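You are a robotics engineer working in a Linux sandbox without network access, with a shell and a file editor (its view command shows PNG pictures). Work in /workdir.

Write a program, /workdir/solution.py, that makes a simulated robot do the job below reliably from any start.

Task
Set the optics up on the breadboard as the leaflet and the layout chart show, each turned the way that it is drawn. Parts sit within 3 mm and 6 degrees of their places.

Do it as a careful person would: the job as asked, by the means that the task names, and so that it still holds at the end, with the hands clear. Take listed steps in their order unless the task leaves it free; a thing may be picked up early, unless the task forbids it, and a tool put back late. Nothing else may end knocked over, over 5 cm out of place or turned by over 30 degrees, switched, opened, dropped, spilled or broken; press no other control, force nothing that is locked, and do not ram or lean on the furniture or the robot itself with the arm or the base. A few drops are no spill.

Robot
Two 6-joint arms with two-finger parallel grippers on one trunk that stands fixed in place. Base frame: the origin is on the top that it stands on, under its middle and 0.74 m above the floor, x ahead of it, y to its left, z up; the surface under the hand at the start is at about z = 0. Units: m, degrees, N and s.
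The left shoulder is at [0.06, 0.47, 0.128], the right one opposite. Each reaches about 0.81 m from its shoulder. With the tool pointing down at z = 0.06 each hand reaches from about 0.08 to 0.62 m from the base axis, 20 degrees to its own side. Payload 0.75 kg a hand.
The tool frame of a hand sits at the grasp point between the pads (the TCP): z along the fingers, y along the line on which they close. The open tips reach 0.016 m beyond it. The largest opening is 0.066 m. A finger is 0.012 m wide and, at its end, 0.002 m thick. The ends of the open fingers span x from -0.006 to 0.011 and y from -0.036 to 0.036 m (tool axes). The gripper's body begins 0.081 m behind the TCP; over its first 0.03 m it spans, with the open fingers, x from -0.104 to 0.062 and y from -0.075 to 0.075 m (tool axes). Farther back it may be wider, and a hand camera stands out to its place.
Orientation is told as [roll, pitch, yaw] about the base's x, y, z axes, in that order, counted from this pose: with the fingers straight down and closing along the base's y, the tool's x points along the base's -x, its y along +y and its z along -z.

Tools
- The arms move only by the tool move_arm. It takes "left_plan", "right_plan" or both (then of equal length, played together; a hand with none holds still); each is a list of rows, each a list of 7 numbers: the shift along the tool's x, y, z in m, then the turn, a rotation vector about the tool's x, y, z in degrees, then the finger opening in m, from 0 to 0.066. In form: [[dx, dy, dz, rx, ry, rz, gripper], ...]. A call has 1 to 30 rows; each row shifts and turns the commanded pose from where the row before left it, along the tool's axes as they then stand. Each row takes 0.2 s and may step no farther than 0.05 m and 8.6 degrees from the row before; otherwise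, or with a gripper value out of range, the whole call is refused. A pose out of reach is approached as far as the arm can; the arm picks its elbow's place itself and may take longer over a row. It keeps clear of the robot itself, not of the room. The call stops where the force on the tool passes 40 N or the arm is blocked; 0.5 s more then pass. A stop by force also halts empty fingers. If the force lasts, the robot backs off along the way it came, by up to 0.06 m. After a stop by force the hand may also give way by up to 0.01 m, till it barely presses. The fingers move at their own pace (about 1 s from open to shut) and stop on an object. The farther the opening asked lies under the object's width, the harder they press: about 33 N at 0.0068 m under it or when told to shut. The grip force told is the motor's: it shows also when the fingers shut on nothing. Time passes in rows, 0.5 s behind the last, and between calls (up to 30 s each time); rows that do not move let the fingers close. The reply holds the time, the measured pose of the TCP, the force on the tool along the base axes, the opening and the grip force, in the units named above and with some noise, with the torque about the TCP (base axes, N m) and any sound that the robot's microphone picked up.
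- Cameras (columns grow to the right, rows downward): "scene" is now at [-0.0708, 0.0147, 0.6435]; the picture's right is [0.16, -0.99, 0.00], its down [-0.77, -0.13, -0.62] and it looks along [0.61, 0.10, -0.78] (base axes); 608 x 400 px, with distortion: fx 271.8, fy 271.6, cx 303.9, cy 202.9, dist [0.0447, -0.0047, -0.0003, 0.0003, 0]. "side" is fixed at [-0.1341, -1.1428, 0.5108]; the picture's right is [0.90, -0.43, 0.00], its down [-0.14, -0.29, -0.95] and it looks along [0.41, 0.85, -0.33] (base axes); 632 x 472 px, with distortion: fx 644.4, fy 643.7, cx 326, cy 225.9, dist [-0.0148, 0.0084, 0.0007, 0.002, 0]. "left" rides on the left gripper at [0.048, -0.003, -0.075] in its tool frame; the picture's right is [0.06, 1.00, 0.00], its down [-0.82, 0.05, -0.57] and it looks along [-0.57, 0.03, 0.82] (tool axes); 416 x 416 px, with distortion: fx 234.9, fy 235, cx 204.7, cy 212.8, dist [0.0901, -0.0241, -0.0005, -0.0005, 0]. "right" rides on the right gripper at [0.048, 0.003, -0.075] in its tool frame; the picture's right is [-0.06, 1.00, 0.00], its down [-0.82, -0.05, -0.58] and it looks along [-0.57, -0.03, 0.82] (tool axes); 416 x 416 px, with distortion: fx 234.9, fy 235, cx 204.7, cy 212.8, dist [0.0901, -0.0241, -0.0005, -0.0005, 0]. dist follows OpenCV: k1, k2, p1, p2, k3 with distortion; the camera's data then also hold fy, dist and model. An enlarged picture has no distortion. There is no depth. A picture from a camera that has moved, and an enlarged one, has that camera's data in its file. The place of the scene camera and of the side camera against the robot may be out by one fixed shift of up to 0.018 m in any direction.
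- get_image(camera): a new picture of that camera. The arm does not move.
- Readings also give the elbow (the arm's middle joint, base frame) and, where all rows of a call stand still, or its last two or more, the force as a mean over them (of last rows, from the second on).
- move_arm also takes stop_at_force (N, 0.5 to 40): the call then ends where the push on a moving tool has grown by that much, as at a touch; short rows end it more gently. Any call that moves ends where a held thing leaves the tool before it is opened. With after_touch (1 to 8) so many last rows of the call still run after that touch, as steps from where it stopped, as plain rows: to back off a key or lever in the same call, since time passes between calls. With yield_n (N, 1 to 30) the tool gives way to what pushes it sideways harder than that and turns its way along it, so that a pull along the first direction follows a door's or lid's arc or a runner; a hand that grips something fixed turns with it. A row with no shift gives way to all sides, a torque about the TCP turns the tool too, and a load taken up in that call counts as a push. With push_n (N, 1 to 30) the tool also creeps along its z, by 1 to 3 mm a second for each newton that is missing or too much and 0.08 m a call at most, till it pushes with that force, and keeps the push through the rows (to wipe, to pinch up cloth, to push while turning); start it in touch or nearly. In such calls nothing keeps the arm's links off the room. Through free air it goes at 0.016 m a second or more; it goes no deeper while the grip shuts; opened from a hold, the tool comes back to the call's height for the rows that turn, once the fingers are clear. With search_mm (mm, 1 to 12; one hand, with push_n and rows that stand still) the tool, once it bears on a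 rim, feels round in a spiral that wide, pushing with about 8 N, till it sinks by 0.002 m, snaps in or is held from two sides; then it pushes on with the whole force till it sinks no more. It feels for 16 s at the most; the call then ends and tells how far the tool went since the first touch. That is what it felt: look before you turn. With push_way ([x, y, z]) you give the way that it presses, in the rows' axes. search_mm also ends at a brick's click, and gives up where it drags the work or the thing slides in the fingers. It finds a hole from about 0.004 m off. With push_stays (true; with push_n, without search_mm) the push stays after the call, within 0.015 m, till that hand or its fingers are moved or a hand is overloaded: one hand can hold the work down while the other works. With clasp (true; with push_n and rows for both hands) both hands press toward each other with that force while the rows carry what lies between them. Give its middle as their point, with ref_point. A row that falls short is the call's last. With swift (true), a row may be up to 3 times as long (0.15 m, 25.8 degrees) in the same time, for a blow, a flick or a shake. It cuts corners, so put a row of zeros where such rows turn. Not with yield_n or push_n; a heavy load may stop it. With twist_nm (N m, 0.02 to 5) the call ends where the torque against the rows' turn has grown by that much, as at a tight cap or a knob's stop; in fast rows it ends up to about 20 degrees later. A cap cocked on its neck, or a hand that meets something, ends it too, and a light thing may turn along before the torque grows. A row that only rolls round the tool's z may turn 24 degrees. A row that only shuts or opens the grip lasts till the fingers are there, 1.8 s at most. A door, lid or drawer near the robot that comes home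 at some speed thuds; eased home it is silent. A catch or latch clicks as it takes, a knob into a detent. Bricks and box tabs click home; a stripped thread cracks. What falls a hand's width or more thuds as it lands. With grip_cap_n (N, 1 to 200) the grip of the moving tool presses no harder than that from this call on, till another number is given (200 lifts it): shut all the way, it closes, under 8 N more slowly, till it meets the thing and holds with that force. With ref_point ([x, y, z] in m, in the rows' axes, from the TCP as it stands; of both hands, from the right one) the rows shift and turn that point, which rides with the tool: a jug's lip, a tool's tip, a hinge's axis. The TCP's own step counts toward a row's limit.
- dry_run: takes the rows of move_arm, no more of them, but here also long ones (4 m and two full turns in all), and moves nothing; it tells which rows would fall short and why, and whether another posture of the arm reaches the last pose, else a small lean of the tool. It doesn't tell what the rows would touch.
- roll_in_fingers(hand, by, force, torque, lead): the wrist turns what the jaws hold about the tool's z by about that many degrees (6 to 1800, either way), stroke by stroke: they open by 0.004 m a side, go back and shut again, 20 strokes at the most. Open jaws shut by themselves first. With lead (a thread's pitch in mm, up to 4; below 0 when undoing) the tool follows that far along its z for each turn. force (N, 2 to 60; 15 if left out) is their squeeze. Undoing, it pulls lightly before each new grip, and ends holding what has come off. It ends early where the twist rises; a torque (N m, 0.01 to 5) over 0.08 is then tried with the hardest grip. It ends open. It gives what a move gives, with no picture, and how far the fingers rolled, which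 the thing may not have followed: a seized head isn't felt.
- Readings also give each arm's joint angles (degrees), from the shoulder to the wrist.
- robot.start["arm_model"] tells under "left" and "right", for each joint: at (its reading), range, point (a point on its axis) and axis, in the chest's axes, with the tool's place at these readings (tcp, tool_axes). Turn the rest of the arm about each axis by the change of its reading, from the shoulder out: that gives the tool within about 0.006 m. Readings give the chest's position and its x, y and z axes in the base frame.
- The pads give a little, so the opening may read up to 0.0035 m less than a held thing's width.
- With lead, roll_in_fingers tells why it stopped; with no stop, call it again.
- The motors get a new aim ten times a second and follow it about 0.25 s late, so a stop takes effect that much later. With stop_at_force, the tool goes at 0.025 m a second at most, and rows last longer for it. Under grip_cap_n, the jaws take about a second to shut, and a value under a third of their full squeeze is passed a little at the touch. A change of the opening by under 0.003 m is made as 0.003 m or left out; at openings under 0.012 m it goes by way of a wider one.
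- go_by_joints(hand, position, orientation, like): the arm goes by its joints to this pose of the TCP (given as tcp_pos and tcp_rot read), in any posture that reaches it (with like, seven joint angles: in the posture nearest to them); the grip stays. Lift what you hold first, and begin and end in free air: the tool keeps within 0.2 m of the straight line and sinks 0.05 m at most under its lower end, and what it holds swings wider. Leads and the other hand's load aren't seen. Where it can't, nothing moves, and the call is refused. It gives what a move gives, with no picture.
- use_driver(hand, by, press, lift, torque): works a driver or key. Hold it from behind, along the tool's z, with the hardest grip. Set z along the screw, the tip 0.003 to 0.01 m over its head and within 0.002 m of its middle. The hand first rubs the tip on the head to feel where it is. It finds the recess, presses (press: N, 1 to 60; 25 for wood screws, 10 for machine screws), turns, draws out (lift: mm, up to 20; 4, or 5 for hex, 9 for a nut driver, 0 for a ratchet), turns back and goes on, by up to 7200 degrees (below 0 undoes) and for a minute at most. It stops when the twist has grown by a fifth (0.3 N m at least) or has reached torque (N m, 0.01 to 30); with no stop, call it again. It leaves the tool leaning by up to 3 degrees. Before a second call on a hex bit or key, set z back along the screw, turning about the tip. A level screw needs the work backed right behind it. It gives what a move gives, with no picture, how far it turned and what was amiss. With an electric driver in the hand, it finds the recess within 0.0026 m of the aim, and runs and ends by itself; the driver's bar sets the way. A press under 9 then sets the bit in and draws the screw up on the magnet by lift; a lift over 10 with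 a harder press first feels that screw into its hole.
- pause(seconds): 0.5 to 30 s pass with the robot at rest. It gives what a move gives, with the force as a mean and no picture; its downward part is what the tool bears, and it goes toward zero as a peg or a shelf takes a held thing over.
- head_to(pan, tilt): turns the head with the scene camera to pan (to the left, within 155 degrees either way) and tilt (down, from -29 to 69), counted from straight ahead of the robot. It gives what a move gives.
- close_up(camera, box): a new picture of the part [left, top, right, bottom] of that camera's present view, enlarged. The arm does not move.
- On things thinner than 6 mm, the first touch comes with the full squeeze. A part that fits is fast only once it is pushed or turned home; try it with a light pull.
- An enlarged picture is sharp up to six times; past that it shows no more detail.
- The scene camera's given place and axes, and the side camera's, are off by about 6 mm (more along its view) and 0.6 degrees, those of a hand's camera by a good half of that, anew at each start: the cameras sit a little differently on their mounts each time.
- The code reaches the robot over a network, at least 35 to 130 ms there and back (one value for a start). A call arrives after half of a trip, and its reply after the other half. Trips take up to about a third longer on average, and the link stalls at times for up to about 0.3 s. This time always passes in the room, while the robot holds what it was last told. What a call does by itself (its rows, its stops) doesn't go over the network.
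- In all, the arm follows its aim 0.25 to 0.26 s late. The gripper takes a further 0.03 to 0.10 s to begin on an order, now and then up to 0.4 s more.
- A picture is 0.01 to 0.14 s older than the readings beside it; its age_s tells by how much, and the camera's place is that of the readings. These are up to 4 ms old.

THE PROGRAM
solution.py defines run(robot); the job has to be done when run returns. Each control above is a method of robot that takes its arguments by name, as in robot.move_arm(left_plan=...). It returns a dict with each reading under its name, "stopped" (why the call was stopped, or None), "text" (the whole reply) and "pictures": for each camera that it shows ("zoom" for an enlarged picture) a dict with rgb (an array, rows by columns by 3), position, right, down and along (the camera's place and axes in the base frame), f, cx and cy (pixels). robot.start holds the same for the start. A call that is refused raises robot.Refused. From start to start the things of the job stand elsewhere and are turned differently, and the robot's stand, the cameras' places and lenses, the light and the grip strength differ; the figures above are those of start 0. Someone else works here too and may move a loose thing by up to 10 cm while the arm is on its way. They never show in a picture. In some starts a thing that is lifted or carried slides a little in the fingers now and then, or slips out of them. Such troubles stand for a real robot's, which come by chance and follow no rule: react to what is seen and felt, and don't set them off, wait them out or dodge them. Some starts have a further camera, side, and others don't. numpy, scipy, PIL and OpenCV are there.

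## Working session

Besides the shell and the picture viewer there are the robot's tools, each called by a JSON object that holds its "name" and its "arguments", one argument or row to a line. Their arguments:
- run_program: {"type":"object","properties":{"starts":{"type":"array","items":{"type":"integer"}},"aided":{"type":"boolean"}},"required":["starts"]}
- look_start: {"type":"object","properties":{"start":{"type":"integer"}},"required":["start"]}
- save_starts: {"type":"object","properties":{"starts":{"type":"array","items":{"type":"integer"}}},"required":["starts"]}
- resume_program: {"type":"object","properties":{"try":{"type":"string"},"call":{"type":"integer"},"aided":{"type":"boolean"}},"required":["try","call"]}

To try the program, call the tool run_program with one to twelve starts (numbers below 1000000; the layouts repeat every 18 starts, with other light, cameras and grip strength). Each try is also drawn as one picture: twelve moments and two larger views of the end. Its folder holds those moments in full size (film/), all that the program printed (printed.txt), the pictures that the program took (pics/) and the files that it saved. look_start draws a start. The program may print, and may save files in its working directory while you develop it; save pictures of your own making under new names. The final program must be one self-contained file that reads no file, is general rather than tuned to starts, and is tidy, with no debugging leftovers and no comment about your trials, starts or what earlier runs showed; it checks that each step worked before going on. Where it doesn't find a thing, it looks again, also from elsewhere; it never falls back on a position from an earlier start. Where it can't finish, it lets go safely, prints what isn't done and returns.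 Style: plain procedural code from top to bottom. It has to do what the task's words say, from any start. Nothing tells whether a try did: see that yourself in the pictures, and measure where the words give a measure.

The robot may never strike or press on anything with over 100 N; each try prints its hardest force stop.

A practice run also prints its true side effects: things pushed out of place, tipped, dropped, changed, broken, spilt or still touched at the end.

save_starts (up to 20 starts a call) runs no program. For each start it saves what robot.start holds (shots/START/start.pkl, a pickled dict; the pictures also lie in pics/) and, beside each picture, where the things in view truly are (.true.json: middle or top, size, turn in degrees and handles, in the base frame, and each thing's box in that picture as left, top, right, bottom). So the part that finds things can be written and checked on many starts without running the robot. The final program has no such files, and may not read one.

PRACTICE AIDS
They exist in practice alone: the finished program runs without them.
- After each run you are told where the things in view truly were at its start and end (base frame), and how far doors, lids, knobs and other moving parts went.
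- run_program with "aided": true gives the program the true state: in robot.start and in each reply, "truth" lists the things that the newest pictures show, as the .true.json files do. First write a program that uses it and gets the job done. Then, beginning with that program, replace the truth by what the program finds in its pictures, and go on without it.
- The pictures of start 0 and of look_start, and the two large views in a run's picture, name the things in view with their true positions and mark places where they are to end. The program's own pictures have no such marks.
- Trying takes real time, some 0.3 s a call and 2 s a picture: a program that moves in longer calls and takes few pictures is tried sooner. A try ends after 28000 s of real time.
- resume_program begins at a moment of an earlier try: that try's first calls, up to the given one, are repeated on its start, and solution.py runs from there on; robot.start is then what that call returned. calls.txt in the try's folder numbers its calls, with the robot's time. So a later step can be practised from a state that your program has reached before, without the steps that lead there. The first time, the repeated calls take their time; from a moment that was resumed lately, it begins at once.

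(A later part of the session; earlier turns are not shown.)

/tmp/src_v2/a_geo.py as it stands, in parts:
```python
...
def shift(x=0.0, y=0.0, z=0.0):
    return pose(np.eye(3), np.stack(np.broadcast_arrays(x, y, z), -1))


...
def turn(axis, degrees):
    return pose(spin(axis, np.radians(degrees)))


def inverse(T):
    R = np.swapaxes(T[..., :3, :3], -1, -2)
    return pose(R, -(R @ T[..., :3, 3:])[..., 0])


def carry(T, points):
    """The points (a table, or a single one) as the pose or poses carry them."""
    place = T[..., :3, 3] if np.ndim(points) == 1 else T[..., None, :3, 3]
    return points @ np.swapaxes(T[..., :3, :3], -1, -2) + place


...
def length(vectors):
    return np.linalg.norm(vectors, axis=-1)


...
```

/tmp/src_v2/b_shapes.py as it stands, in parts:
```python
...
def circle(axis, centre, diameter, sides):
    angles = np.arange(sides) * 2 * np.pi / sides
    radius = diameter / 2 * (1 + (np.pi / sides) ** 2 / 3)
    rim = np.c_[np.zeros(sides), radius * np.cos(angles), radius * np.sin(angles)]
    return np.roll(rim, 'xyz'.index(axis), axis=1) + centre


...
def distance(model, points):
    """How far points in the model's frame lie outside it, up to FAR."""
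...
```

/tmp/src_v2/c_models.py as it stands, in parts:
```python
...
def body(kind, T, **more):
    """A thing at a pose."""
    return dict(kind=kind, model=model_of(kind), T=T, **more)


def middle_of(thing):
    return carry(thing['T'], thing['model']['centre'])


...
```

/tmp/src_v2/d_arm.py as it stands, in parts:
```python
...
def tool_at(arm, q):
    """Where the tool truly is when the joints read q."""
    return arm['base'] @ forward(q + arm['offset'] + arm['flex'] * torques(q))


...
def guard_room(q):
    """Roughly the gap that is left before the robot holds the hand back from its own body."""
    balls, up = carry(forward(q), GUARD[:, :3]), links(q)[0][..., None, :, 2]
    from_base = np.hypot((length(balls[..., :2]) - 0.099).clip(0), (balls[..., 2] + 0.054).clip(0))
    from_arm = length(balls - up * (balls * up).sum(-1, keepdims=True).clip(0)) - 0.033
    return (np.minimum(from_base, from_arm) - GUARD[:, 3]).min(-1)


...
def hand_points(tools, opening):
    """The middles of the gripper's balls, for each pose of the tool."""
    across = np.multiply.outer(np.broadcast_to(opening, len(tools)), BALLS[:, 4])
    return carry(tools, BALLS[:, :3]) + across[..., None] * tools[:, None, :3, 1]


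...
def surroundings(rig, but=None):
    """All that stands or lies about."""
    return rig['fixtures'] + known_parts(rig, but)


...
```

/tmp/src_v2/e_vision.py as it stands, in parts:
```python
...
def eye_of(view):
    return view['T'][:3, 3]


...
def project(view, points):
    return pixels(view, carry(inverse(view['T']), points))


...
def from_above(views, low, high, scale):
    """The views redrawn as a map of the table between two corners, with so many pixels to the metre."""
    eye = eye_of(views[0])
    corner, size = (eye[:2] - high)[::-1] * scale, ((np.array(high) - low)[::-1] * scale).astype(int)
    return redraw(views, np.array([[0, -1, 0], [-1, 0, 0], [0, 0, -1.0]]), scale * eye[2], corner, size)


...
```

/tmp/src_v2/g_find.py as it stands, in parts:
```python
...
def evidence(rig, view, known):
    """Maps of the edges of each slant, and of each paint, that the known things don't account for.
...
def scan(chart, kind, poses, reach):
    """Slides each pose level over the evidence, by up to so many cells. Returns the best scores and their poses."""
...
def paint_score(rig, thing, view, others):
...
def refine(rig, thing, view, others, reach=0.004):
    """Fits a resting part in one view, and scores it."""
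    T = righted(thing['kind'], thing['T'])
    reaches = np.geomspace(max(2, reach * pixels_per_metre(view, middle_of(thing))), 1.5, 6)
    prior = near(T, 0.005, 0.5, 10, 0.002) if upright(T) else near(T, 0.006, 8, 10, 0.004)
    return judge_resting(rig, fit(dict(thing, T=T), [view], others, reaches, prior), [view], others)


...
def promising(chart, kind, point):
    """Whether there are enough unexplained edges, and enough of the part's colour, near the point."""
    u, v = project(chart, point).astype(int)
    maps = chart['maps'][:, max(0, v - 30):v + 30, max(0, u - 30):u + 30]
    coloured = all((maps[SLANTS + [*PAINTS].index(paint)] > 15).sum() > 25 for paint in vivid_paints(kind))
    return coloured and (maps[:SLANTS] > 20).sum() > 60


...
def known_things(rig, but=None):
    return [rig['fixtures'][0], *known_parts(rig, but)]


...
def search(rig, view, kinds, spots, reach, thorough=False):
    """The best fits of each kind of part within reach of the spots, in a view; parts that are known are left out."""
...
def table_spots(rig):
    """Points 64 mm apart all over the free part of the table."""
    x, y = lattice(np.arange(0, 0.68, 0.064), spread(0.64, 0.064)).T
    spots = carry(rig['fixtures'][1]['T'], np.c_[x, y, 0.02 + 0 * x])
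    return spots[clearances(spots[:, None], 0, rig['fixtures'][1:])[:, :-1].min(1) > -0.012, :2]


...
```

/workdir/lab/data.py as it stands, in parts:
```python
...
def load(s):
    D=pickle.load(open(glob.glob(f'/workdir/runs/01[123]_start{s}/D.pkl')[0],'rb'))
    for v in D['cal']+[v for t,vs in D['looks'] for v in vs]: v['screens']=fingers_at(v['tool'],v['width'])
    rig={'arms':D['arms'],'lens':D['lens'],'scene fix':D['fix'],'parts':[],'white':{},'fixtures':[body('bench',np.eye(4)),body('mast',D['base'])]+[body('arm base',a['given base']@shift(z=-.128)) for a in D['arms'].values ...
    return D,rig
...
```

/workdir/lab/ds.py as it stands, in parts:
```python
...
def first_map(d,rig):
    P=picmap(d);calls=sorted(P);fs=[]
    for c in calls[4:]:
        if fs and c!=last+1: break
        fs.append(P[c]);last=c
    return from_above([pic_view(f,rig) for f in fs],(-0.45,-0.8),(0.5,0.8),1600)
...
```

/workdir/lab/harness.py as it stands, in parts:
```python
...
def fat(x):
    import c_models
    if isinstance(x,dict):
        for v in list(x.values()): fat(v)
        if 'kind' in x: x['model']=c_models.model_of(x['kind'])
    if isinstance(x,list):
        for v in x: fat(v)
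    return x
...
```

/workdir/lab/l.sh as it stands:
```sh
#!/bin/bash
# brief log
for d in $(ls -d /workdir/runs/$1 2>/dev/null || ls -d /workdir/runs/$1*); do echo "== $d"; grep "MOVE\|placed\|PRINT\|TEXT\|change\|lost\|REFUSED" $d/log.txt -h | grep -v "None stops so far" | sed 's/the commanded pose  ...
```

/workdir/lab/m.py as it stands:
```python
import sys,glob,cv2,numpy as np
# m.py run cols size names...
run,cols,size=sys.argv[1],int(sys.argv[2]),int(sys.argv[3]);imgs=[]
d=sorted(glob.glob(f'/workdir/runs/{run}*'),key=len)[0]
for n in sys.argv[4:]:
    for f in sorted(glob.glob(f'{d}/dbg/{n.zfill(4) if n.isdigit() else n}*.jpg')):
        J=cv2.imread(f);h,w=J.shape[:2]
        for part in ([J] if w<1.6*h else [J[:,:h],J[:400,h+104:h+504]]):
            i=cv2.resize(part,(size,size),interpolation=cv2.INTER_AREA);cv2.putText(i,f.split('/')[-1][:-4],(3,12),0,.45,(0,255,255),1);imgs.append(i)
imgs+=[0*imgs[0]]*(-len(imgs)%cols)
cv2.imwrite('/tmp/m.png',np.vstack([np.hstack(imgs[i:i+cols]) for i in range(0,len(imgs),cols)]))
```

```bash
cd /workdir; lab/l.sh 024_start5 | cut -c1-140; grep -c exam runs/024_start5/log.txt
```

```text
== /workdir/runs/024_start5
[340 470s] mirror right 8.5/2 w38 35>51 to [ 50.2 -458.1 14.5] up-0.15 => [-0.5 -0.8 -0.7 0.3 0.8 -1.4]
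[503 618s] iris right 2.4/1 w37 30>30 to [100. -40. 20.]
[579 655s] PRINT Setback: the iris does not go in.
 => [-0.4 -0.5 1.2 -0.1 -0.1 1.2]
[730 794s] iris left 2.4/1 w37 30>30 to [100. -40. 20.] => [ 0. -0.5 0.8 -0.1 0.1 0.2]
[921 947s] half-wave plate left 2.0/1 w37 0>0 to [100. 30. 20.] => [ 0.6 0.9 -1. 0.2 0.3 -178.2]
[1075 1082s] isolator right 4.0/2 w26 0>0 to [-220. -50. 0.] => [-0.5 -1.4 -0.1 0. -0.1 0.4]
[1234 1219s] isolator left 2.0/1 w26 0>0 to [100. 100. 69.6] => [-0.1 0.5 0.8 -0. 0.1 0. ]
[1379 1338s] fibre collimator left 2.1/1 w34 15>15 to [100. 170. 20.] => [ 0.2 0.6 0.3 0.1 0. -0.3]
[1536 1474s] lens left 2.4/1 w37 30>30 to [ 0. -100. 20.] => [ 0.4 -0.2 0.9 0.1 0.2 -1. ]
[1735 1628s] photodiode left 2.9/1 w30 45>45 to [ 52. -100. 20.] => [-0.6 0.1 0.3 0. 0. 0.1]
[1904 1765s] mirror right 3.9/1 w38 54>45 to [ 100. -170. 20.] => [-1. -0.8 0.6 0. 0.2 0.1]
[2045 1873s] mirror left 8.4/2 w40 46>38 to [-267.1 18. 17.9] up0.00 => [-2.5 0.3 -0.5 -0.1 0.4 -0.2]
[2173 1979s] mirror right 3.7/1 w16 45>45 to [ -55. -170. 20.] => [-0.5 0.6 0.4 0. 0. -0.4]
[2347 2120s] quarter-wave plate right 2.9/1 w37 37>37 to [-55. 75. 20.] => [ 0.8 -0.3 0.6 -0.1 -0.1 0.9]
[2501 2239s] filter right 3.0/1 w36 45>45 to [-55. 125. 64.8] => [-1.8 -0.1 -0.3 -0. -0. 0. ]
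[2638 2349s] mirror right 10.1/2 w12 21>21 to [-203.8 -1.1 14.5] up-0.15 => [-0.6 1.9 0.2 -0.2 1. -1.4]
[2786 2463s] mirror left 4.0/1 w38 55>45 to [-55. 175. 20.]
[2794 2466s] TEXT move_arm None left hand : row 3 (row 3: the arm would meet the robot's body; short by 0.008 m and 0.0 degrees)
[2794 2466s] PRINT Setback: the left arm fell short.
[2921 2574s] mirror left 4.4/1 w38 39>60 to [-55. 175. 20.]
[2930 2578s] TEXT move_arm None left hand : row 3 (row 3: the arm would meet the robot's body; short by 0.006 m and 0.0 degrees)
[2930 2578s] PRINT Setback: the left arm fell short.
[3046 2681s] mirror left 5.7/1 w38 54>45 to [-55. 175. 20.]
[3054 2685s] TEXT move_arm None left hand : row 2 (row 2: the arm would meet the robot's body; short by 0.007 m and 0.0 degrees)
[3054 2685s] PRINT Setback: the left arm fell short.
[3178 2793s] mirror left 6.6/1 w38 39>60 to [-55. 175. 20.]
[3187 2796s] TEXT move_arm None left hand : row 4 (row 4: the arm would meet the robot's body; short by 0.007 m and 0.0 degrees)
[3187 2796s] PRINT Setback: the left arm fell short.
[3307 2902s] mirror left 7.4/1 w38 39>60 to [-55. 175. 20.]
[3315 2906s] TEXT move_arm None left hand : row 4 (row 4: the arm would meet the robot's body; short by 0.005 m and 0.0 degrees)
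[3315 2906s] PRINT Setback: the left arm fell short.
[3440 3013s] mirror left 8.0/1 w38 39>60 to [-55. 175. 20.]
[3449 3016s] TEXT move_arm None left hand : row 3 (row 3: the arm would meet the robot's body; short by 0.004 m and 0.0 degrees)
[3449 3016s] PRINT Setback: the left arm fell short.
[3456 3021s] mirror right 6.9/2 w38 6>6 to [-261.1 -16.2 14.5] up-0.15 => [-0.1 -1.7 -0.5 0.7 0.9 -1.4]
[3487 3039s] mirror left 3.9/1 w38 55>45 to [-55. 175. 20.] => [-0.3 -0.4 0.1 0.1 0.3 -0.2]
[3529 3059s] vapour cell right 2.7/1 w25 30>30 to [-55. -8. 68.7] => [ -0.2 0.2 0.1 -0.1 0.2 -180. ]
[3564 3076s] beam dump right 2.0/1 w31 0>0 to [-112. -100. 20.] => [ 0.4 0.7 0.4 -0. -0.1 0.1]
[3605 3094s] splitter cube left 2.7/1 w30 15>15 to [ -55. -100. 67.7] => [-0.3 0.1 4.8 0. -0. 0.3]
[3642 3111s] splitter cube right 2.0/1 w30 0>0 to [ -55. -100. 67.7] => [ 0.5 0.2 0.3 0.1 -0. 0.1]
[3679 3125s] shield left 2.3/1 w41 15>15 to [-55. -8. 67.8] => [-0.8 -0.7 -0.7 0. -0. 0.2]
[3717 3143s] PRINT All parts are set up as the chart shows.
154
```

```bash
cd /workdir; grep "exam\|SNAP" runs/024_start5/log.txt | head -34 | cut -c1-120; echo; grep "exam\|SNAP" runs/024_start2/log.txt | head -30 | cut -c1-120
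```

```text
[81 74s] exam splitter cube share 0.87 score 250 [-156.4  360.9   15.1    1.     1.   274. ]
[86 76s] exam isolator share 0.62 score 199 [ 213.  -522.3   12.8    1.     1.   253.6]
[91 78s] exam photodiode share 0.68 score 151 [ 16.7 495.4  45.6   1.    1.  213. ]
[96 80s] exam filter share 0.79 score 178 [ -80.4 -489.4   18.4    1.     1.   192.5]
[99 82s] exam half-wave plate share 0.66 score 182 [-32.4 201.5  52.9   1.    1.  172. ]
[102 84s] exam fibre collimator share 0.75 score 164 [-114.4 -154.1   51.7    1.     1.   169. ]
[105 86s] exam quarter-wave plate share 0.70 score 124 [-160.8 -341.8   40.1    1.     1.   153.5]
[108 88s] exam iris share 0.65 score 178 [ 166.7 -197.8   44.4    1.     1.   137.4]
[114 177s] exam beam dump share 0.71 score 265 [ 158.2 -330.5   38.7    2.     1.   293.4]
[122 192s] exam mirror share 0.67 score 262 [-171.5  253.4   13.7    2.    -0.2  286.6]
[128 205s] exam mirror share 0.61 score 217 [  64.5 -174.4   27.7    2.    -0.2  206.7]
[137 248s] exam lens share 0.18 score -33 [-193.5  285.5   41.2    3.     1.   189. ]
[143 259s] exam mirror share 0.58 score 217 [147.8 -52.3  25.1   2.   -0.4 184.6]
[148 263s] exam vapour cell share 0.67 score 199 [-192.1 -392.6   14.1    1.     1.   164.3]
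[153 265s] exam lens share 0.67 score 85 [ 65.3 428.6  39.5   1.    1.   97.5]
[191 293s] exam shield share 0.23 score -1 [-260.5 -438.7   22.4    2.    -0.    76.3]
[208 305s] exam shield share 0.31 score -3 [-214.3  421.2   18.     3.     0.2   70.4]
[214 309s] exam shield share 0.23 score 25 [-308.   498.8   17.8    2.     1.    38.4]
[220 351s] exam shield share 0.16 score 16 [-402.2  560.4   17.     2.     1.    23.5]
[220 351s] SNAP
[266 387s] exam shield share 0.05 score -90 [ -99.4 -385.2   24.     2.     1.    31. ]
[283 399s] exam shield share 0.28 score -11 [-295.   335.8   17.5    3.    -0.1   46.2]
[292 404s] exam shield share 0.24 score -7 [-298.   331.8   21.2    3.     0.3   42.7]
[306 414s] exam shield share 0.17 score 2 [-261.4 -433.6   30.4    2.     0.3   52.3]
[312 418s] exam shield share 0.18 score -10 [-227.  -579.8   26.8    2.     0.3   39.8]
[329 428s] exam shield share 0.30 score -32 [-298.2  506.9   23.1    3.     0.    44.8]
[335 466s] exam shield share 0.13 score 18 [-392.8  566.4   16.5    2.     1.    22.1]
[368 486s] SNAP
[399 510s] exam shield share 0.18 score -91 [206.1  -7.9  46.7   2.    0.5  33.7]
[431 532s] exam shield share 0.22 score -2 [-288.2  335.8   19.2    3.     0.1   47.3]
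[437 537s] exam shield share 0.21 score 10 [-225.5  375.    26.8    2.     0.1   36.8]
[454 552s] exam shield share 0.33 score 20 [-234.9 -579.6   21.5    3.     0.1   47.9]
[463 559s] exam shield share 0.17 score -72 [-227.7 -460.3   26.6    3.     0.3   46.4]
[480 571s] exam shield share 0.29 score 20 [-213.7  425.8   29.8    3.     0.    47.2]

[81 72s] exam splitter cube share 0.82 score 257 [-76.1 546.7  15.    1.    1.  266. ]
[86 75s] exam isolator share 0.76 score 254 [  -0.1 -424.2   12.7    1.     1.   192.9]
[89 76s] exam quarter-wave plate share 0.70 score 187 [  76.7 -176.6   52.7    1.     1.   191.1]
[92 78s] exam filter share 0.82 score 133 [-168.2 -414.1   17.6    1.     1.   189.6]
[97 80s] exam photodiode share 0.83 score 170 [-52.1 407.9  45.9   1.    1.  169.2]
[100 82s] exam iris share 0.65 score 186 [ 136.9 -296.1   45.8    1.     1.   135.3]
[103 84s] exam fibre collimator share 0.72 score 185 [-173.3 -255.3   39.2    1.     1.   129.8]
[109 90s] exam half-wave plate share 0.64 score 103 [-166.9  371.6   13.9    2.     0.2   78.5]
[118 189s] exam mirror share 0.64 score 316 [   1.5 -256.1   24.3    2.     0.1  338.6]
[126 203s] exam mirror share 0.57 score 184 [ 10.6 225.7  16.    2.   -0.  252.6]
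[134 208s] exam vapour cell share 0.57 score 152 [  65.6 -534.2   13.5    2.     1.   161.3]
[142 220s] exam mirror share 0.68 score 309 [-144.6  450.5   17.5    2.    -0.   155.5]
[145 222s] exam lens share 0.68 score 80 [-187.8  152.9   38.9    1.     1.    77.6]
[151 228s] exam beam dump share 0.61 score 192 [-252.    31.5   12.5    2.     0.1   63.8]
[169 249s] exam shield share 0.03 score -57 [-60.2  -5.1  26.3   2.    1.   30.4]
[187 265s] exam shield share 0.21 score -36 [-209.3  417.2   23.4    2.     0.1  111.5]
[198 272s] exam shield share 0.15 score -71 [ 273.1 -545.4   41.3    2.    -0.    45.1]
[210 281s] exam shield share 0.21 score -60 [-230.4 -446.6   32.7    3.     0.5   51.9]
[224 330s] exam shield share 0.06 score -4 [-305.5  550.5   16.2    2.     1.    72.4]
[224 330s] SNAP
[267 361s] exam shield share 0.07 score -70 [  67.3 -312.6   23.     2.     1.    37.6]
[292 380s] exam shield share 0.18 score -26 [-264.6 -432.6   21.8    2.     0.1   48.3]
[306 426s] exam shield share 0.11 score -34 [-313.9  537.1   44.2    2.     0.1   73.9]
[347 447s] SNAP
[390 481s] exam shield share 0.07 score -99 [  47.3 -326.3   50.6    2.     0.1   39. ]
[410 496s] exam shield share 0.10 score -7 [-189.5  394.7   13.8    3.     1.    51.6]
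[419 503s] exam shield share 0.23 score 28 [-204.2  421.4   23.5    3.     0.3   30.2]
[436 514s] exam shield share 0.24 score -60 [-237.5 -458.7   23.8    3.     0.    60.9]
[453 524s] exam shield share 0.23 score -18 [-241.4  367.9   17.2    3.     1.    43.1]
[459 576s] exam shield share 0.18 score 7 [-318.8  548.6   18.6    2.     0.9   70.4]
```

```bash
cd /workdir/lab; cat > /tmp/t.py <<'E'
import sys; sys.path.insert(0,'/workdir/lab')
from ds import *
out=[]
for s,p in ((5,(-.303,.247,.017)),(2,(-.273,.188,.017))):
    d=f'/workdir/runs/024_start{s}';rig=harness.fat(pickle.load(open(sorted(glob.glob(d+'/snap*.pkl'),key=lambda f:int(f.split('snap')[-1][:-4]))[0],'rb')))
    v=first_map(d,rig);img=v['rgb'].copy()
    for u in project(v,np.c_[table_spots(rig),0*table_spots(rig)[:,0]]).astype(int): cv2.circle(img,tuple(map(int,u)),4,(255,0,0),-1)
    cv2.circle(img,tuple(map(int,project(v,np.array(p)))),90,(0,255,0),2)
    out.append(cv2.resize(img,None,fx=.5,fy=.5,interpolation=cv2.INTER_AREA))
cv2.imwrite('/tmp/m.png',np.vstack(out)[...,::-1])
E
python /tmp/t.py
```

```text
(no output)
```

View /tmp/m.png

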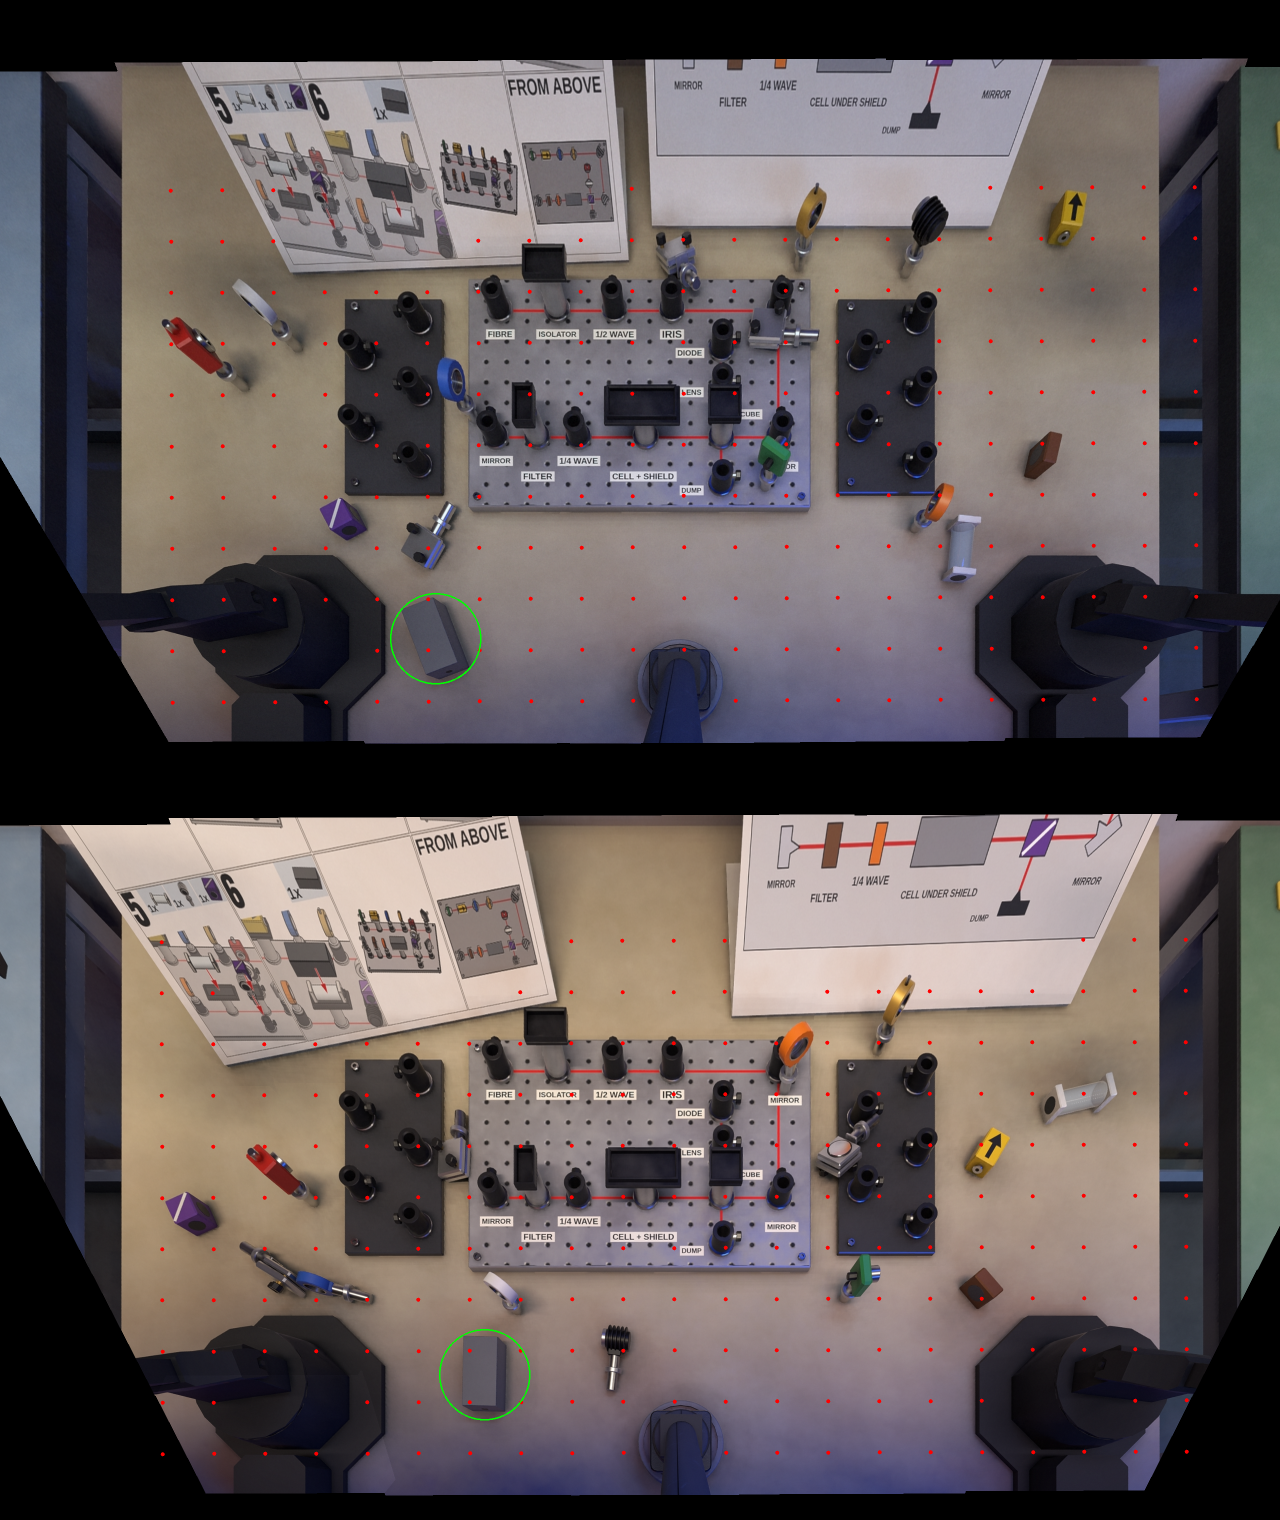

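```bash
cd /workdir/lab; cat > /tmp/t.py <<'E'
import sys; sys.path.insert(0,'/workdir/lab')
from ds import *
out=[]
for s,p,yaw in ((5,(-.303,.247,0),21),(2,(-.273,.188,0),179)):
    d=f'/workdir/runs/024_start{s}';rig=harness.fat(pickle.load(open(sorted(glob.glob(d+'/snap*.pkl'),key=lambda f:int(f.split('snap')[-1][:-4]))[0],'rb')))
    v=first_map(d,rig);known=known_things(rig)
    t=refine(rig,body('shield',shift(*p)@turn('z',yaw)),v,known)
    print(s,t['score'],t['share'],paint_score(rig,t,v,known),rig['white'])
    spots=table_spots(rig);spots=spots[length(spots-p[:2])<.06]
    eye=eye_of(v);shadows = np.r_[spots, eye[:2] + (spots - eye[:2]) * eye[2] / (eye[2] - 0.09)]
    chart = evidence(rig, from_above([v], shadows.min(0) - 0.11, shadows.max(0) + 0.11, 1000), known)
    for x,y in spots:
        u,w=project(chart,np.array([x,y,.035])).astype(int);maps=chart['maps'][:, max(0, w - 30):w + 30, max(0, u - 30):u + 30]
        print(x,y,promising(chart,'shield',np.array([x,y,.035])),(maps[:SLANTS]>20).sum())
    print(scan(chart,'shield',t['T'][None],3)[0])
    for f in search(rig,v,['shield'],table_spots(rig),.032): print(middle_of(f)*1e3,f['score'],f['share'])
    for f in search(rig,v,['shield'],spots,.032): print('near',middle_of(f)*1e3,f['score'],f['share'])
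    out.append(cv2.resize(np.hstack([cv2.resize(chart['rgb'],chart['maps'].shape[:0:-1]),np.repeat((chart['maps'][:SLANTS].max(0).clip(0)*3).astype('u1')[...,None],3,2),np.repeat((chart['maps'][SLANTS+10].astype(int)*2+100).clip(0,255).astype('u1')[...,None],3,2)]),(1500,500)))
cv2.imwrite('/tmp/m.png',np.vstack(out)[...,::-1])
E
export OMP_NUM_THREADS=1 OPENBLAS_NUM_THREADS=1; python /tmp/t.py
```

```text
5 271.54594970970516 0.7775212250304425 60 {'scene': array([214., 212., 216.]), 'left': array([208., 189., 184.]), 'right': array([196., 181., 184.])}
-0.3128707738202419 0.20040044084474845 True 629
-0.3130933562308726 0.26440005378944115 True 1102
-0.2490937432861799 0.2646226362000718 True 921
[45.5]
[112.6 132.6  20.9] -43.86746552461959 0.3395192014987739
[-45.5 113.7  23.9] -67.41094957106864 0.05602236998856574
near [-303.1  247.1   16.3] 272.7765522310715 0.7803326091326632
near [-301.8  241.9   20.8] 174.36740484762373 0.5650339567764465
2 252.98415798697968 0.7513210240074398 51.99197210756456 {'scene': array([241., 226., 217.]), 'left': array([205., 198., 194.]), 'right': array([208., 194., 188.])}
-0.30250997837974924 0.14863867601203046 True 463
-0.3026570149089815 0.21263850710758161 True 410
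-0.2385101472841981 0.14878571254126274 True 712
-0.23865718381343037 0.21278554363681387 True 434
[37.9]
[-34.6  -8.7  27.7] -13.834001652411782 0.18639394813512145
[-42.4  -6.4  39.6] -33.14451728103825 0.009082374866286167
near [-272.5  188.4   16.2] 255.7586124236197 0.7513148450101272
near [-272.4  188.5   16. ] 255.54669753401083 0.751903489148466
```

View /tmp/m.png

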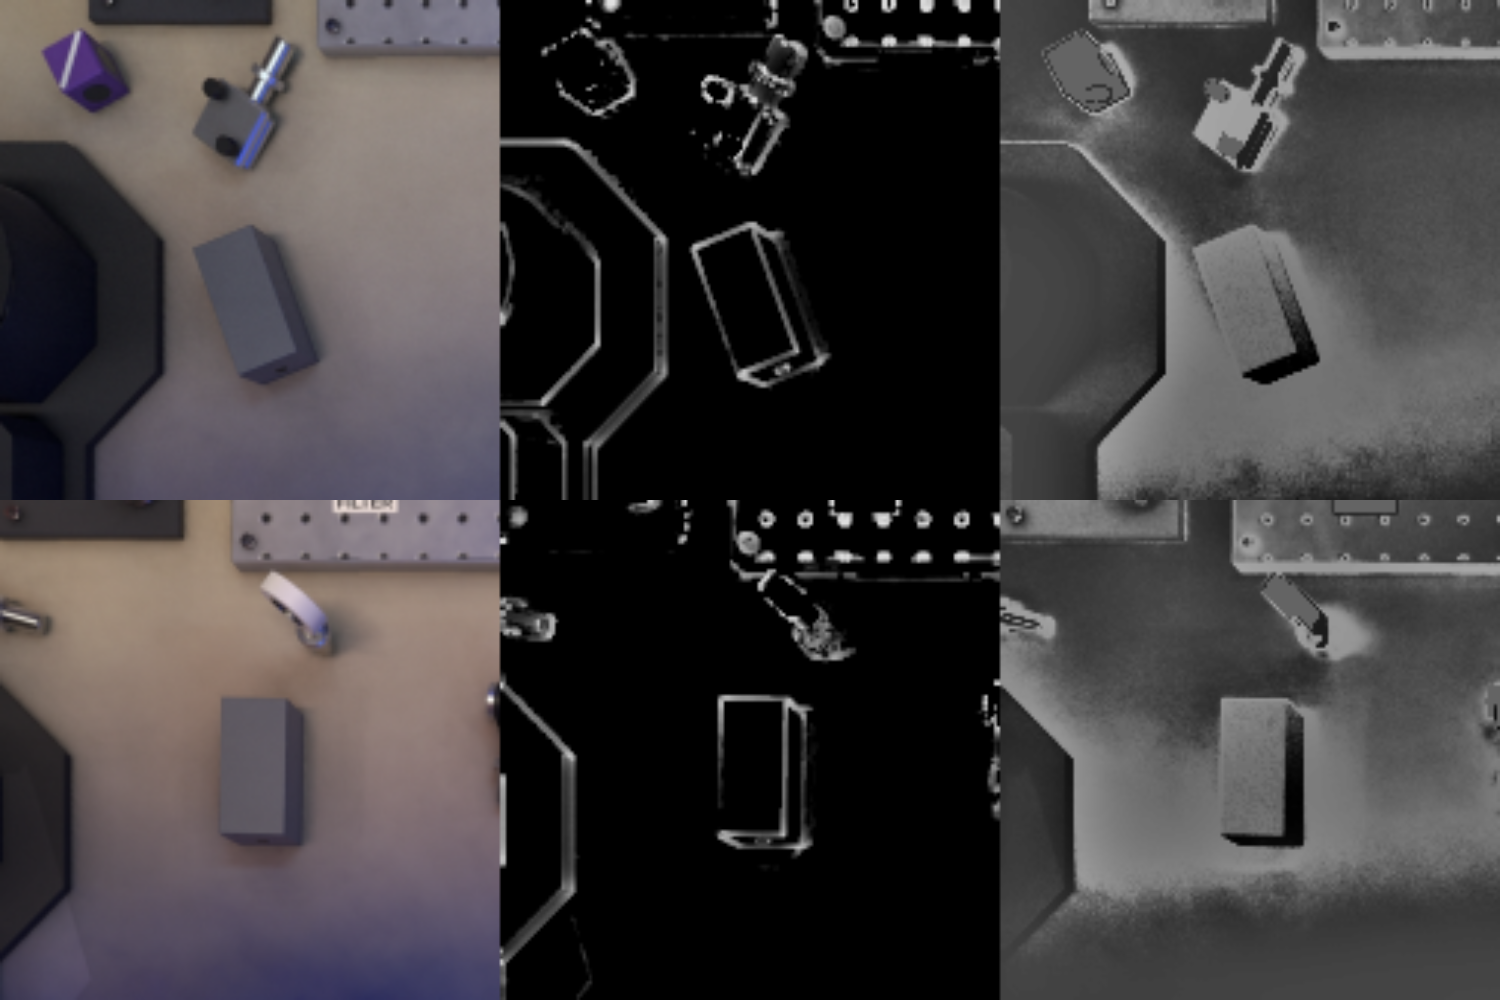

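```bash
cd /workdir; for c in 951 1584 3078; do grep -A8 "^\[$c .*MOVE" runs/024_start2/log.txt | cut -c1-170; echo; done; python lab/m.py 024_start2 3 500 095[0-9]_look 159[0-9]_look 308[0-9]_look; cat > /tmp/t2.py <<'E'
import sys; sys.path.insert(0,'/workdir/lab')
from ds import *
f=open('/workdir/runs/024_start2/raw.pkl','rb')
while True:
    try: c,hand,before,aims,q,pace,held=pickle.load(f)
    except EOFError: break
    if 952<=c<=962 or 3079<=c<=3089: print(c,hand,np.degrees(aims[-1]).round(1).tolist(),np.degrees(q-aims[-1]).round(2).tolist(),held,guard_room(q).round(3))
E
python /tmp/t2.py 2>&1 | tail -20 || true
```

```text
[951 1096s] MOVE half-wave plate left cost 6.1/1 w37 tilt 36>47 from [-175.3  332.8    5.4] up0.21 to [100.  30.  20.] up1.00
[954 1097s] look half-wave plate share 0.68 score 82
[956 1098s] glide [ 0.7 -0.4  0.7  0.2  0.3  0.2]
[958 1099s] look half-wave plate share 0.65 score 79
[959 1099s] glide [ 1.   0.1 -5.1  0.   0.3 -0.1]
[960 1100s] TEXT move_arm stopped in row 2 (left hand): the force on the tool passed its limit at 49 N (the readings are from after the stop); the commanded pose is now t
[960 1100s] PRINT Setback: the left arm stopped in row 2 (left hand): the force on the tool passed its limit at 49 N (the readings are from after the stop); the commanded
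[960 1100s] SNAP
[1023 1149s] exam shield share 0.18 score -31 [-264.7 -432.    26.6    2.     0.1   46.5]

[1584 1704s] MOVE half-wave plate left cost 7.5/2 w37 tilt 35>47 from [-181.1  299.2    4.5] up0.22 to [-55.  75.  20.] up1.00
[1587 1706s] look half-wave plate share 0.74 score 140
[1589 1707s] glide [-1.7 -0.4  0.6 -0.2 -0.1 -0.2]
[1591 1707s] look half-wave plate share 0.72 score 132
[1592 1708s] glide [-1.1 -0.6 -3.9 -0.1 -0.  -0.3]
[1593 1708s] TEXT move_arm stopped in row 2 (left hand): the force on the tool passed its limit at 46 N (the readings are from after the stop); the commanded pose is now 
[1593 1708s] PRINT Setback: the left arm stopped in row 2 (left hand): the force on the tool passed its limit at 46 N (the readings are from after the stop); the commande
[1593 1708s] SNAP
[1637 1738s] exam shield share 0.05 score -184 [ -79.  -307.9   28.7    2.     1.    32.5]

[3078 3039s] MOVE mirror left cost 3.8/1 w16 tilt 45>45 from [-277.8  135.7   17.8] up0.00 to [ -55. -170.   20.] up1.00
[3081 3041s] look mirror share 0.73 score 298
[3083 3042s] glide [ 1.  -0.7  1.2  0.1  0.2  0.1]
[3085 3042s] look mirror share 0.71 score 275
[3086 3043s] glide [-9.   5.4 -2.9 -1.1 -1.7 -0.2]
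[3088 3044s] TEXT move_arm stopped in row 2 (left hand): the force on the tool passed its limit at 44 N (the readings are from after the stop); the commanded pose is now 
[3088 3044s] PRINT Setback: the left arm stopped in row 2 (left hand): the force on the tool passed its limit at 44 N (the readings are from after the stop); the commande
[3088 3044s] SNAP
[3140 3077s] exam shield share 0.06 score -64 [ 82.8 320.4  47.5   2.    0.   30.1]

952 left [22.7, -7.1, 138.6, -17.5, 77.9, 44.1] [0.03, 0.06, -0.16, -0.01, 0.51, -0.06] None 0.035
955 left [22.7, -7.1, 138.6, -17.5, 77.9, 44.1] [0.09, 0.34, 0.03, -0.08, 0.14, 0.15] None 0.034
956 left [21.4, -5.8, 142.6, -19.1, 72.9, 44.1] [0.19, -0.01, 0.01, 0.25, -0.06, 0.26] None 0.026
959 left [18.6, -2.7, 147.3, -21.8, 65.4, 45.9] [0.72, -0.57, -0.87, 0.87, 1.25, -0.65] None 0.014
961 left [9.2, -20.3, 96.4, 0.1, 103.0, 9.1] [-0.11, -0.85, 1.49, -0.13, 0.1, 0.09] None 0.208
962 left [9.2, -20.3, 96.4, 0.1, 103.0, 9.1] [-0.38, -0.8, 1.25, 0.24, 0.03, -0.19] None 0.209
3079 left [-36.0, -4.0, 138.0, -47.3, 67.1, 140.0] [-0.19, -0.05, 0.03, 0.31, -0.15, -0.74] None 0.074
3082 left [-36.0, -4.0, 138.0, -47.3, 67.1, 140.0] [-0.22, 0.34, 0.14, 0.28, -0.28, -0.5] None 0.073
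3083 left [-39.9, -1.5, 140.1, -50.8, 62.6, 141.6] [0.13, 0.12, 0.1, 0.39, -0.48, -0.11] None 0.065
3086 left [-44.7, 1.8, 142.1, -55.8, 57.0, 144.3] [0.13, -0.74, -0.46, -1.34, 1.22, -0.65] None 0.068
3087 left [-44.7, 2.7, 142.1, -54.2, 56.2, 144.3] [0.14, -1.48, -0.56, -2.95, 2.02, -0.65] None 0.068
3089 left [9.7, -21.3, 96.4, 0.1, 103.1, 9.1] [0.59, 0.73, 0.78, -0.88, 0.03, 1.2] None 0.209
```

View /tmp/m.png

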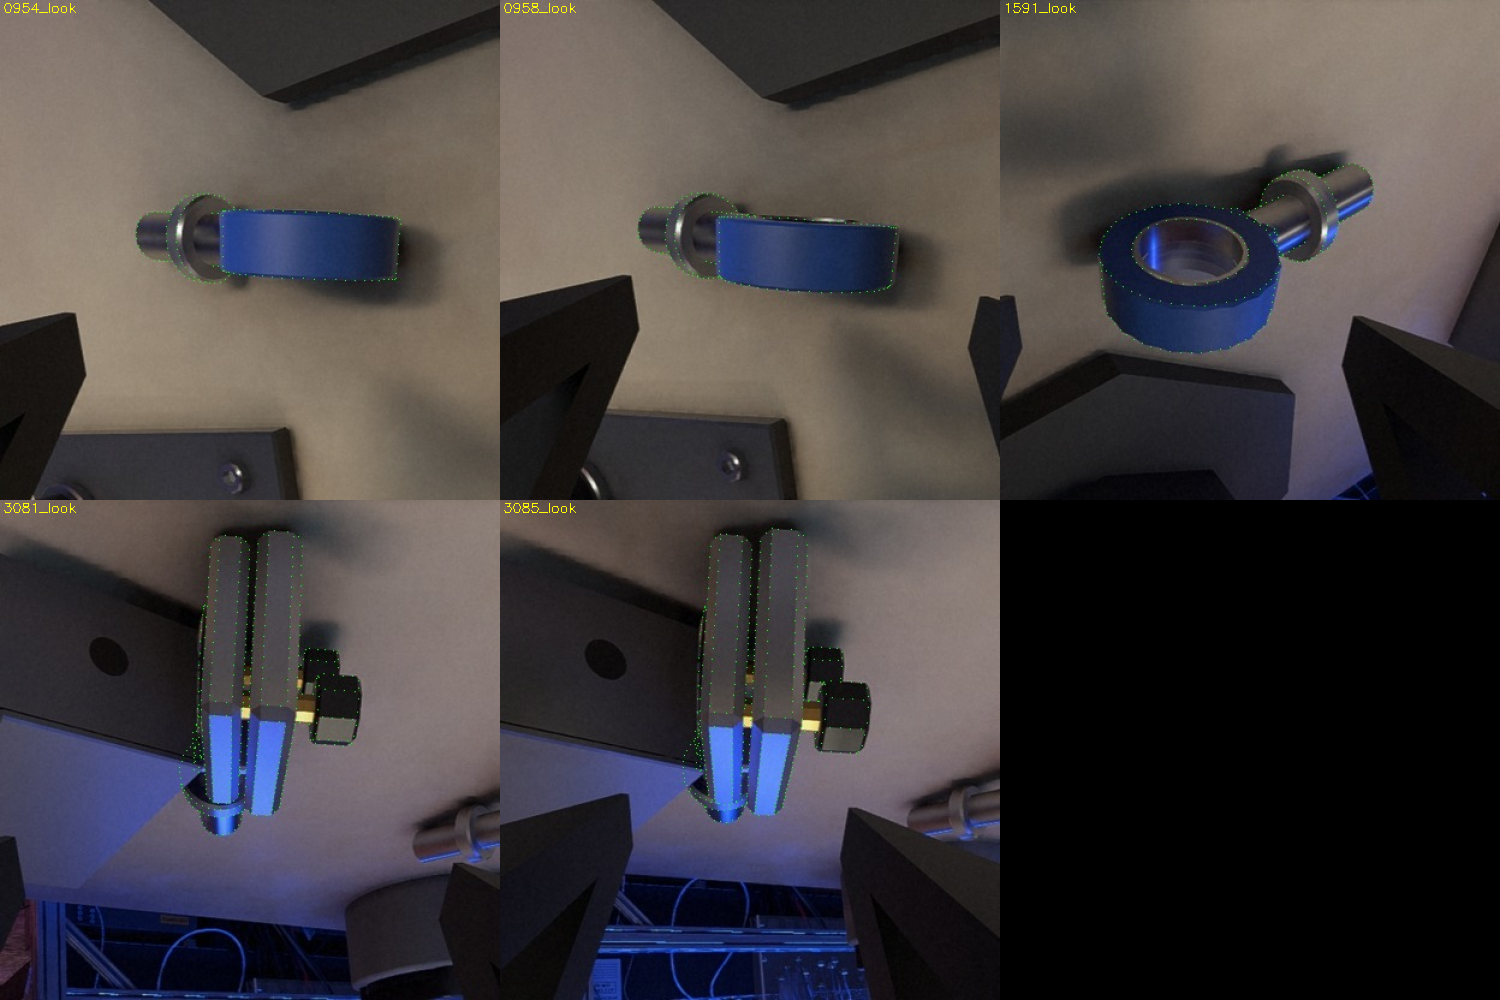

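```bash
cd /workdir/lab; ls ../runs/024_start2/ | grep snap | tr '\n' ' '; cat > /tmp/t2.py <<'E'
import sys; sys.path.insert(0,'/workdir/lab')
from ds import *
d='/workdir/runs/024_start2'
f=open(d+'/raw.pkl','rb');R={}
while True:
    try: c,hand,before,aims,q,pace,held=pickle.load(f)
    except EOFError: break
    R[c]=(hand,q,aims[-1])
for c,s in ((959,960),(1592,1593),(1712,1713)):
    rig=harness.fat(pickle.load(open(f'{d}/snap{s}.pkl','rb')));hand,q,aim=R[c];arm=rig['arms'][hand]
    T=tool_at(arm,q);pts=hand_points(T[None],arm['opening'])[0]
    print(c,T[:3,3]*1e3,T[:3,:3].round(2).tolist(),arm['opening'],np.degrees(q),np.degrees(q-aim).round(2).tolist(),guard_room(q))
    for t in surroundings(rig):
        a=distance(t['model'],carry(inverse(t['T']),pts))-BALLS[:,3];i=a.argmin()
        if a[i]<.014: print('  ',t['kind'],round(a[i]*1e3,1),BALLS[i,:4]*1e3,pts[i]*1e3)
    a=pts[:,2]-BALLS[:,3];i=a.argmin();print('   table',round(a[i]*1e3,1),BALLS[i,:4]*1e3)
    print('  base',arm['base'][:3,3]*1e3,[x['T'][:3,3]*1e3 for x in rig['fixtures'][2:4]])
E
python /tmp/t2.py
```

```text
snap1042.pkl snap1147.pkl snap1261.pkl snap1388.pkl snap1489.pkl snap1593.pkl snap1713.pkl snap1829.pkl snap1965.pkl snap2095.pkl snap2228.pkl snap224.pkl snap2354.pkl snap2489.pkl snap2609.pkl snap2730.pkl snap2866.pkl snap2982.pkl snap3088.pkl snap3231.pkl snap3372.pkl snap347.pkl snap508.pkl snap633.pkl snap738.pkl snap865.pkl snap960.pkl 959 [-151.5  397.7   31.2] [[-0.91, 0.17, -0.37], [0.34, 0.81, -0.47], [0.22, -0.56, -0.8]] 0.0591 [ 19.3  -3.3 146.5 -20.9  66.7  45.3] [0.72, -0.57, -0.87, 0.87, 1.25, -0.65] 0.014021456722288078
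   half-wave plate 10.4 [ 3.2 -0.9 15.5  0.9] [-165.4  366.7   36.5]
   photodiode 5.4 [ -72.   -8. -122.   24.] [-42.4 424.  118.1]
   table 0.7 [-1.1  0.9 15.5  0.9]
  base [-287.8  419.1  128.9] [array([-307.1,  426.6,    0. ]), array([-305. , -513.4,    0. ])]
1592 [-166.5  368.4   32.9] [[0.91, -0.14, -0.38], [-0.32, -0.82, -0.47], [-0.25, 0.55, -0.8]] 0.0591 [  12.3   -6.8  150.3  -24.4   65.4 -140.8] [0.99, -0.64, -0.54, 0.77, 0.88, -0.38] 0.008905801108254327
   half-wave plate 9.9 [ 7.5  0.9 15.5  0.9] [-170.   333.7   35.4]
   photodiode 7.1 [ 51.   0. -80.  18.] [-89.5 389.2  84.3]
   table 1.1 [ 7.5 -0.9 15.5  0.9]
  base [-287.8  419.1  128.9] [array([-307.1,  426.6,    0. ]), array([-305. , -513.4,    0. ])]
1712 [-166.2  368.6   32.6] [[0.91, -0.15, -0.39], [-0.33, -0.82, -0.46], [-0.25, 0.55, -0.8]] 0.0591 [  12.    -6.6  150.1  -24.2   65.4 -141.1] [0.82, -0.37, -0.72, 0.97, 0.88, -0.69] 0.009654702517841299
   half-wave plate 9.4 [ 7.5  0.9 15.5  0.9] [-169.8  333.9   35. ]
   photodiode 6.8 [ 51.   0. -80.  18.] [-88.9 388.7  83.9]
   table 0.8 [ 7.5 -0.9 15.5  0.9]
  base [-287.8  419.1  128.9] [array([-307.1,  426.6,    0. ]), array([-305. , -513.4,    0. ])]
```

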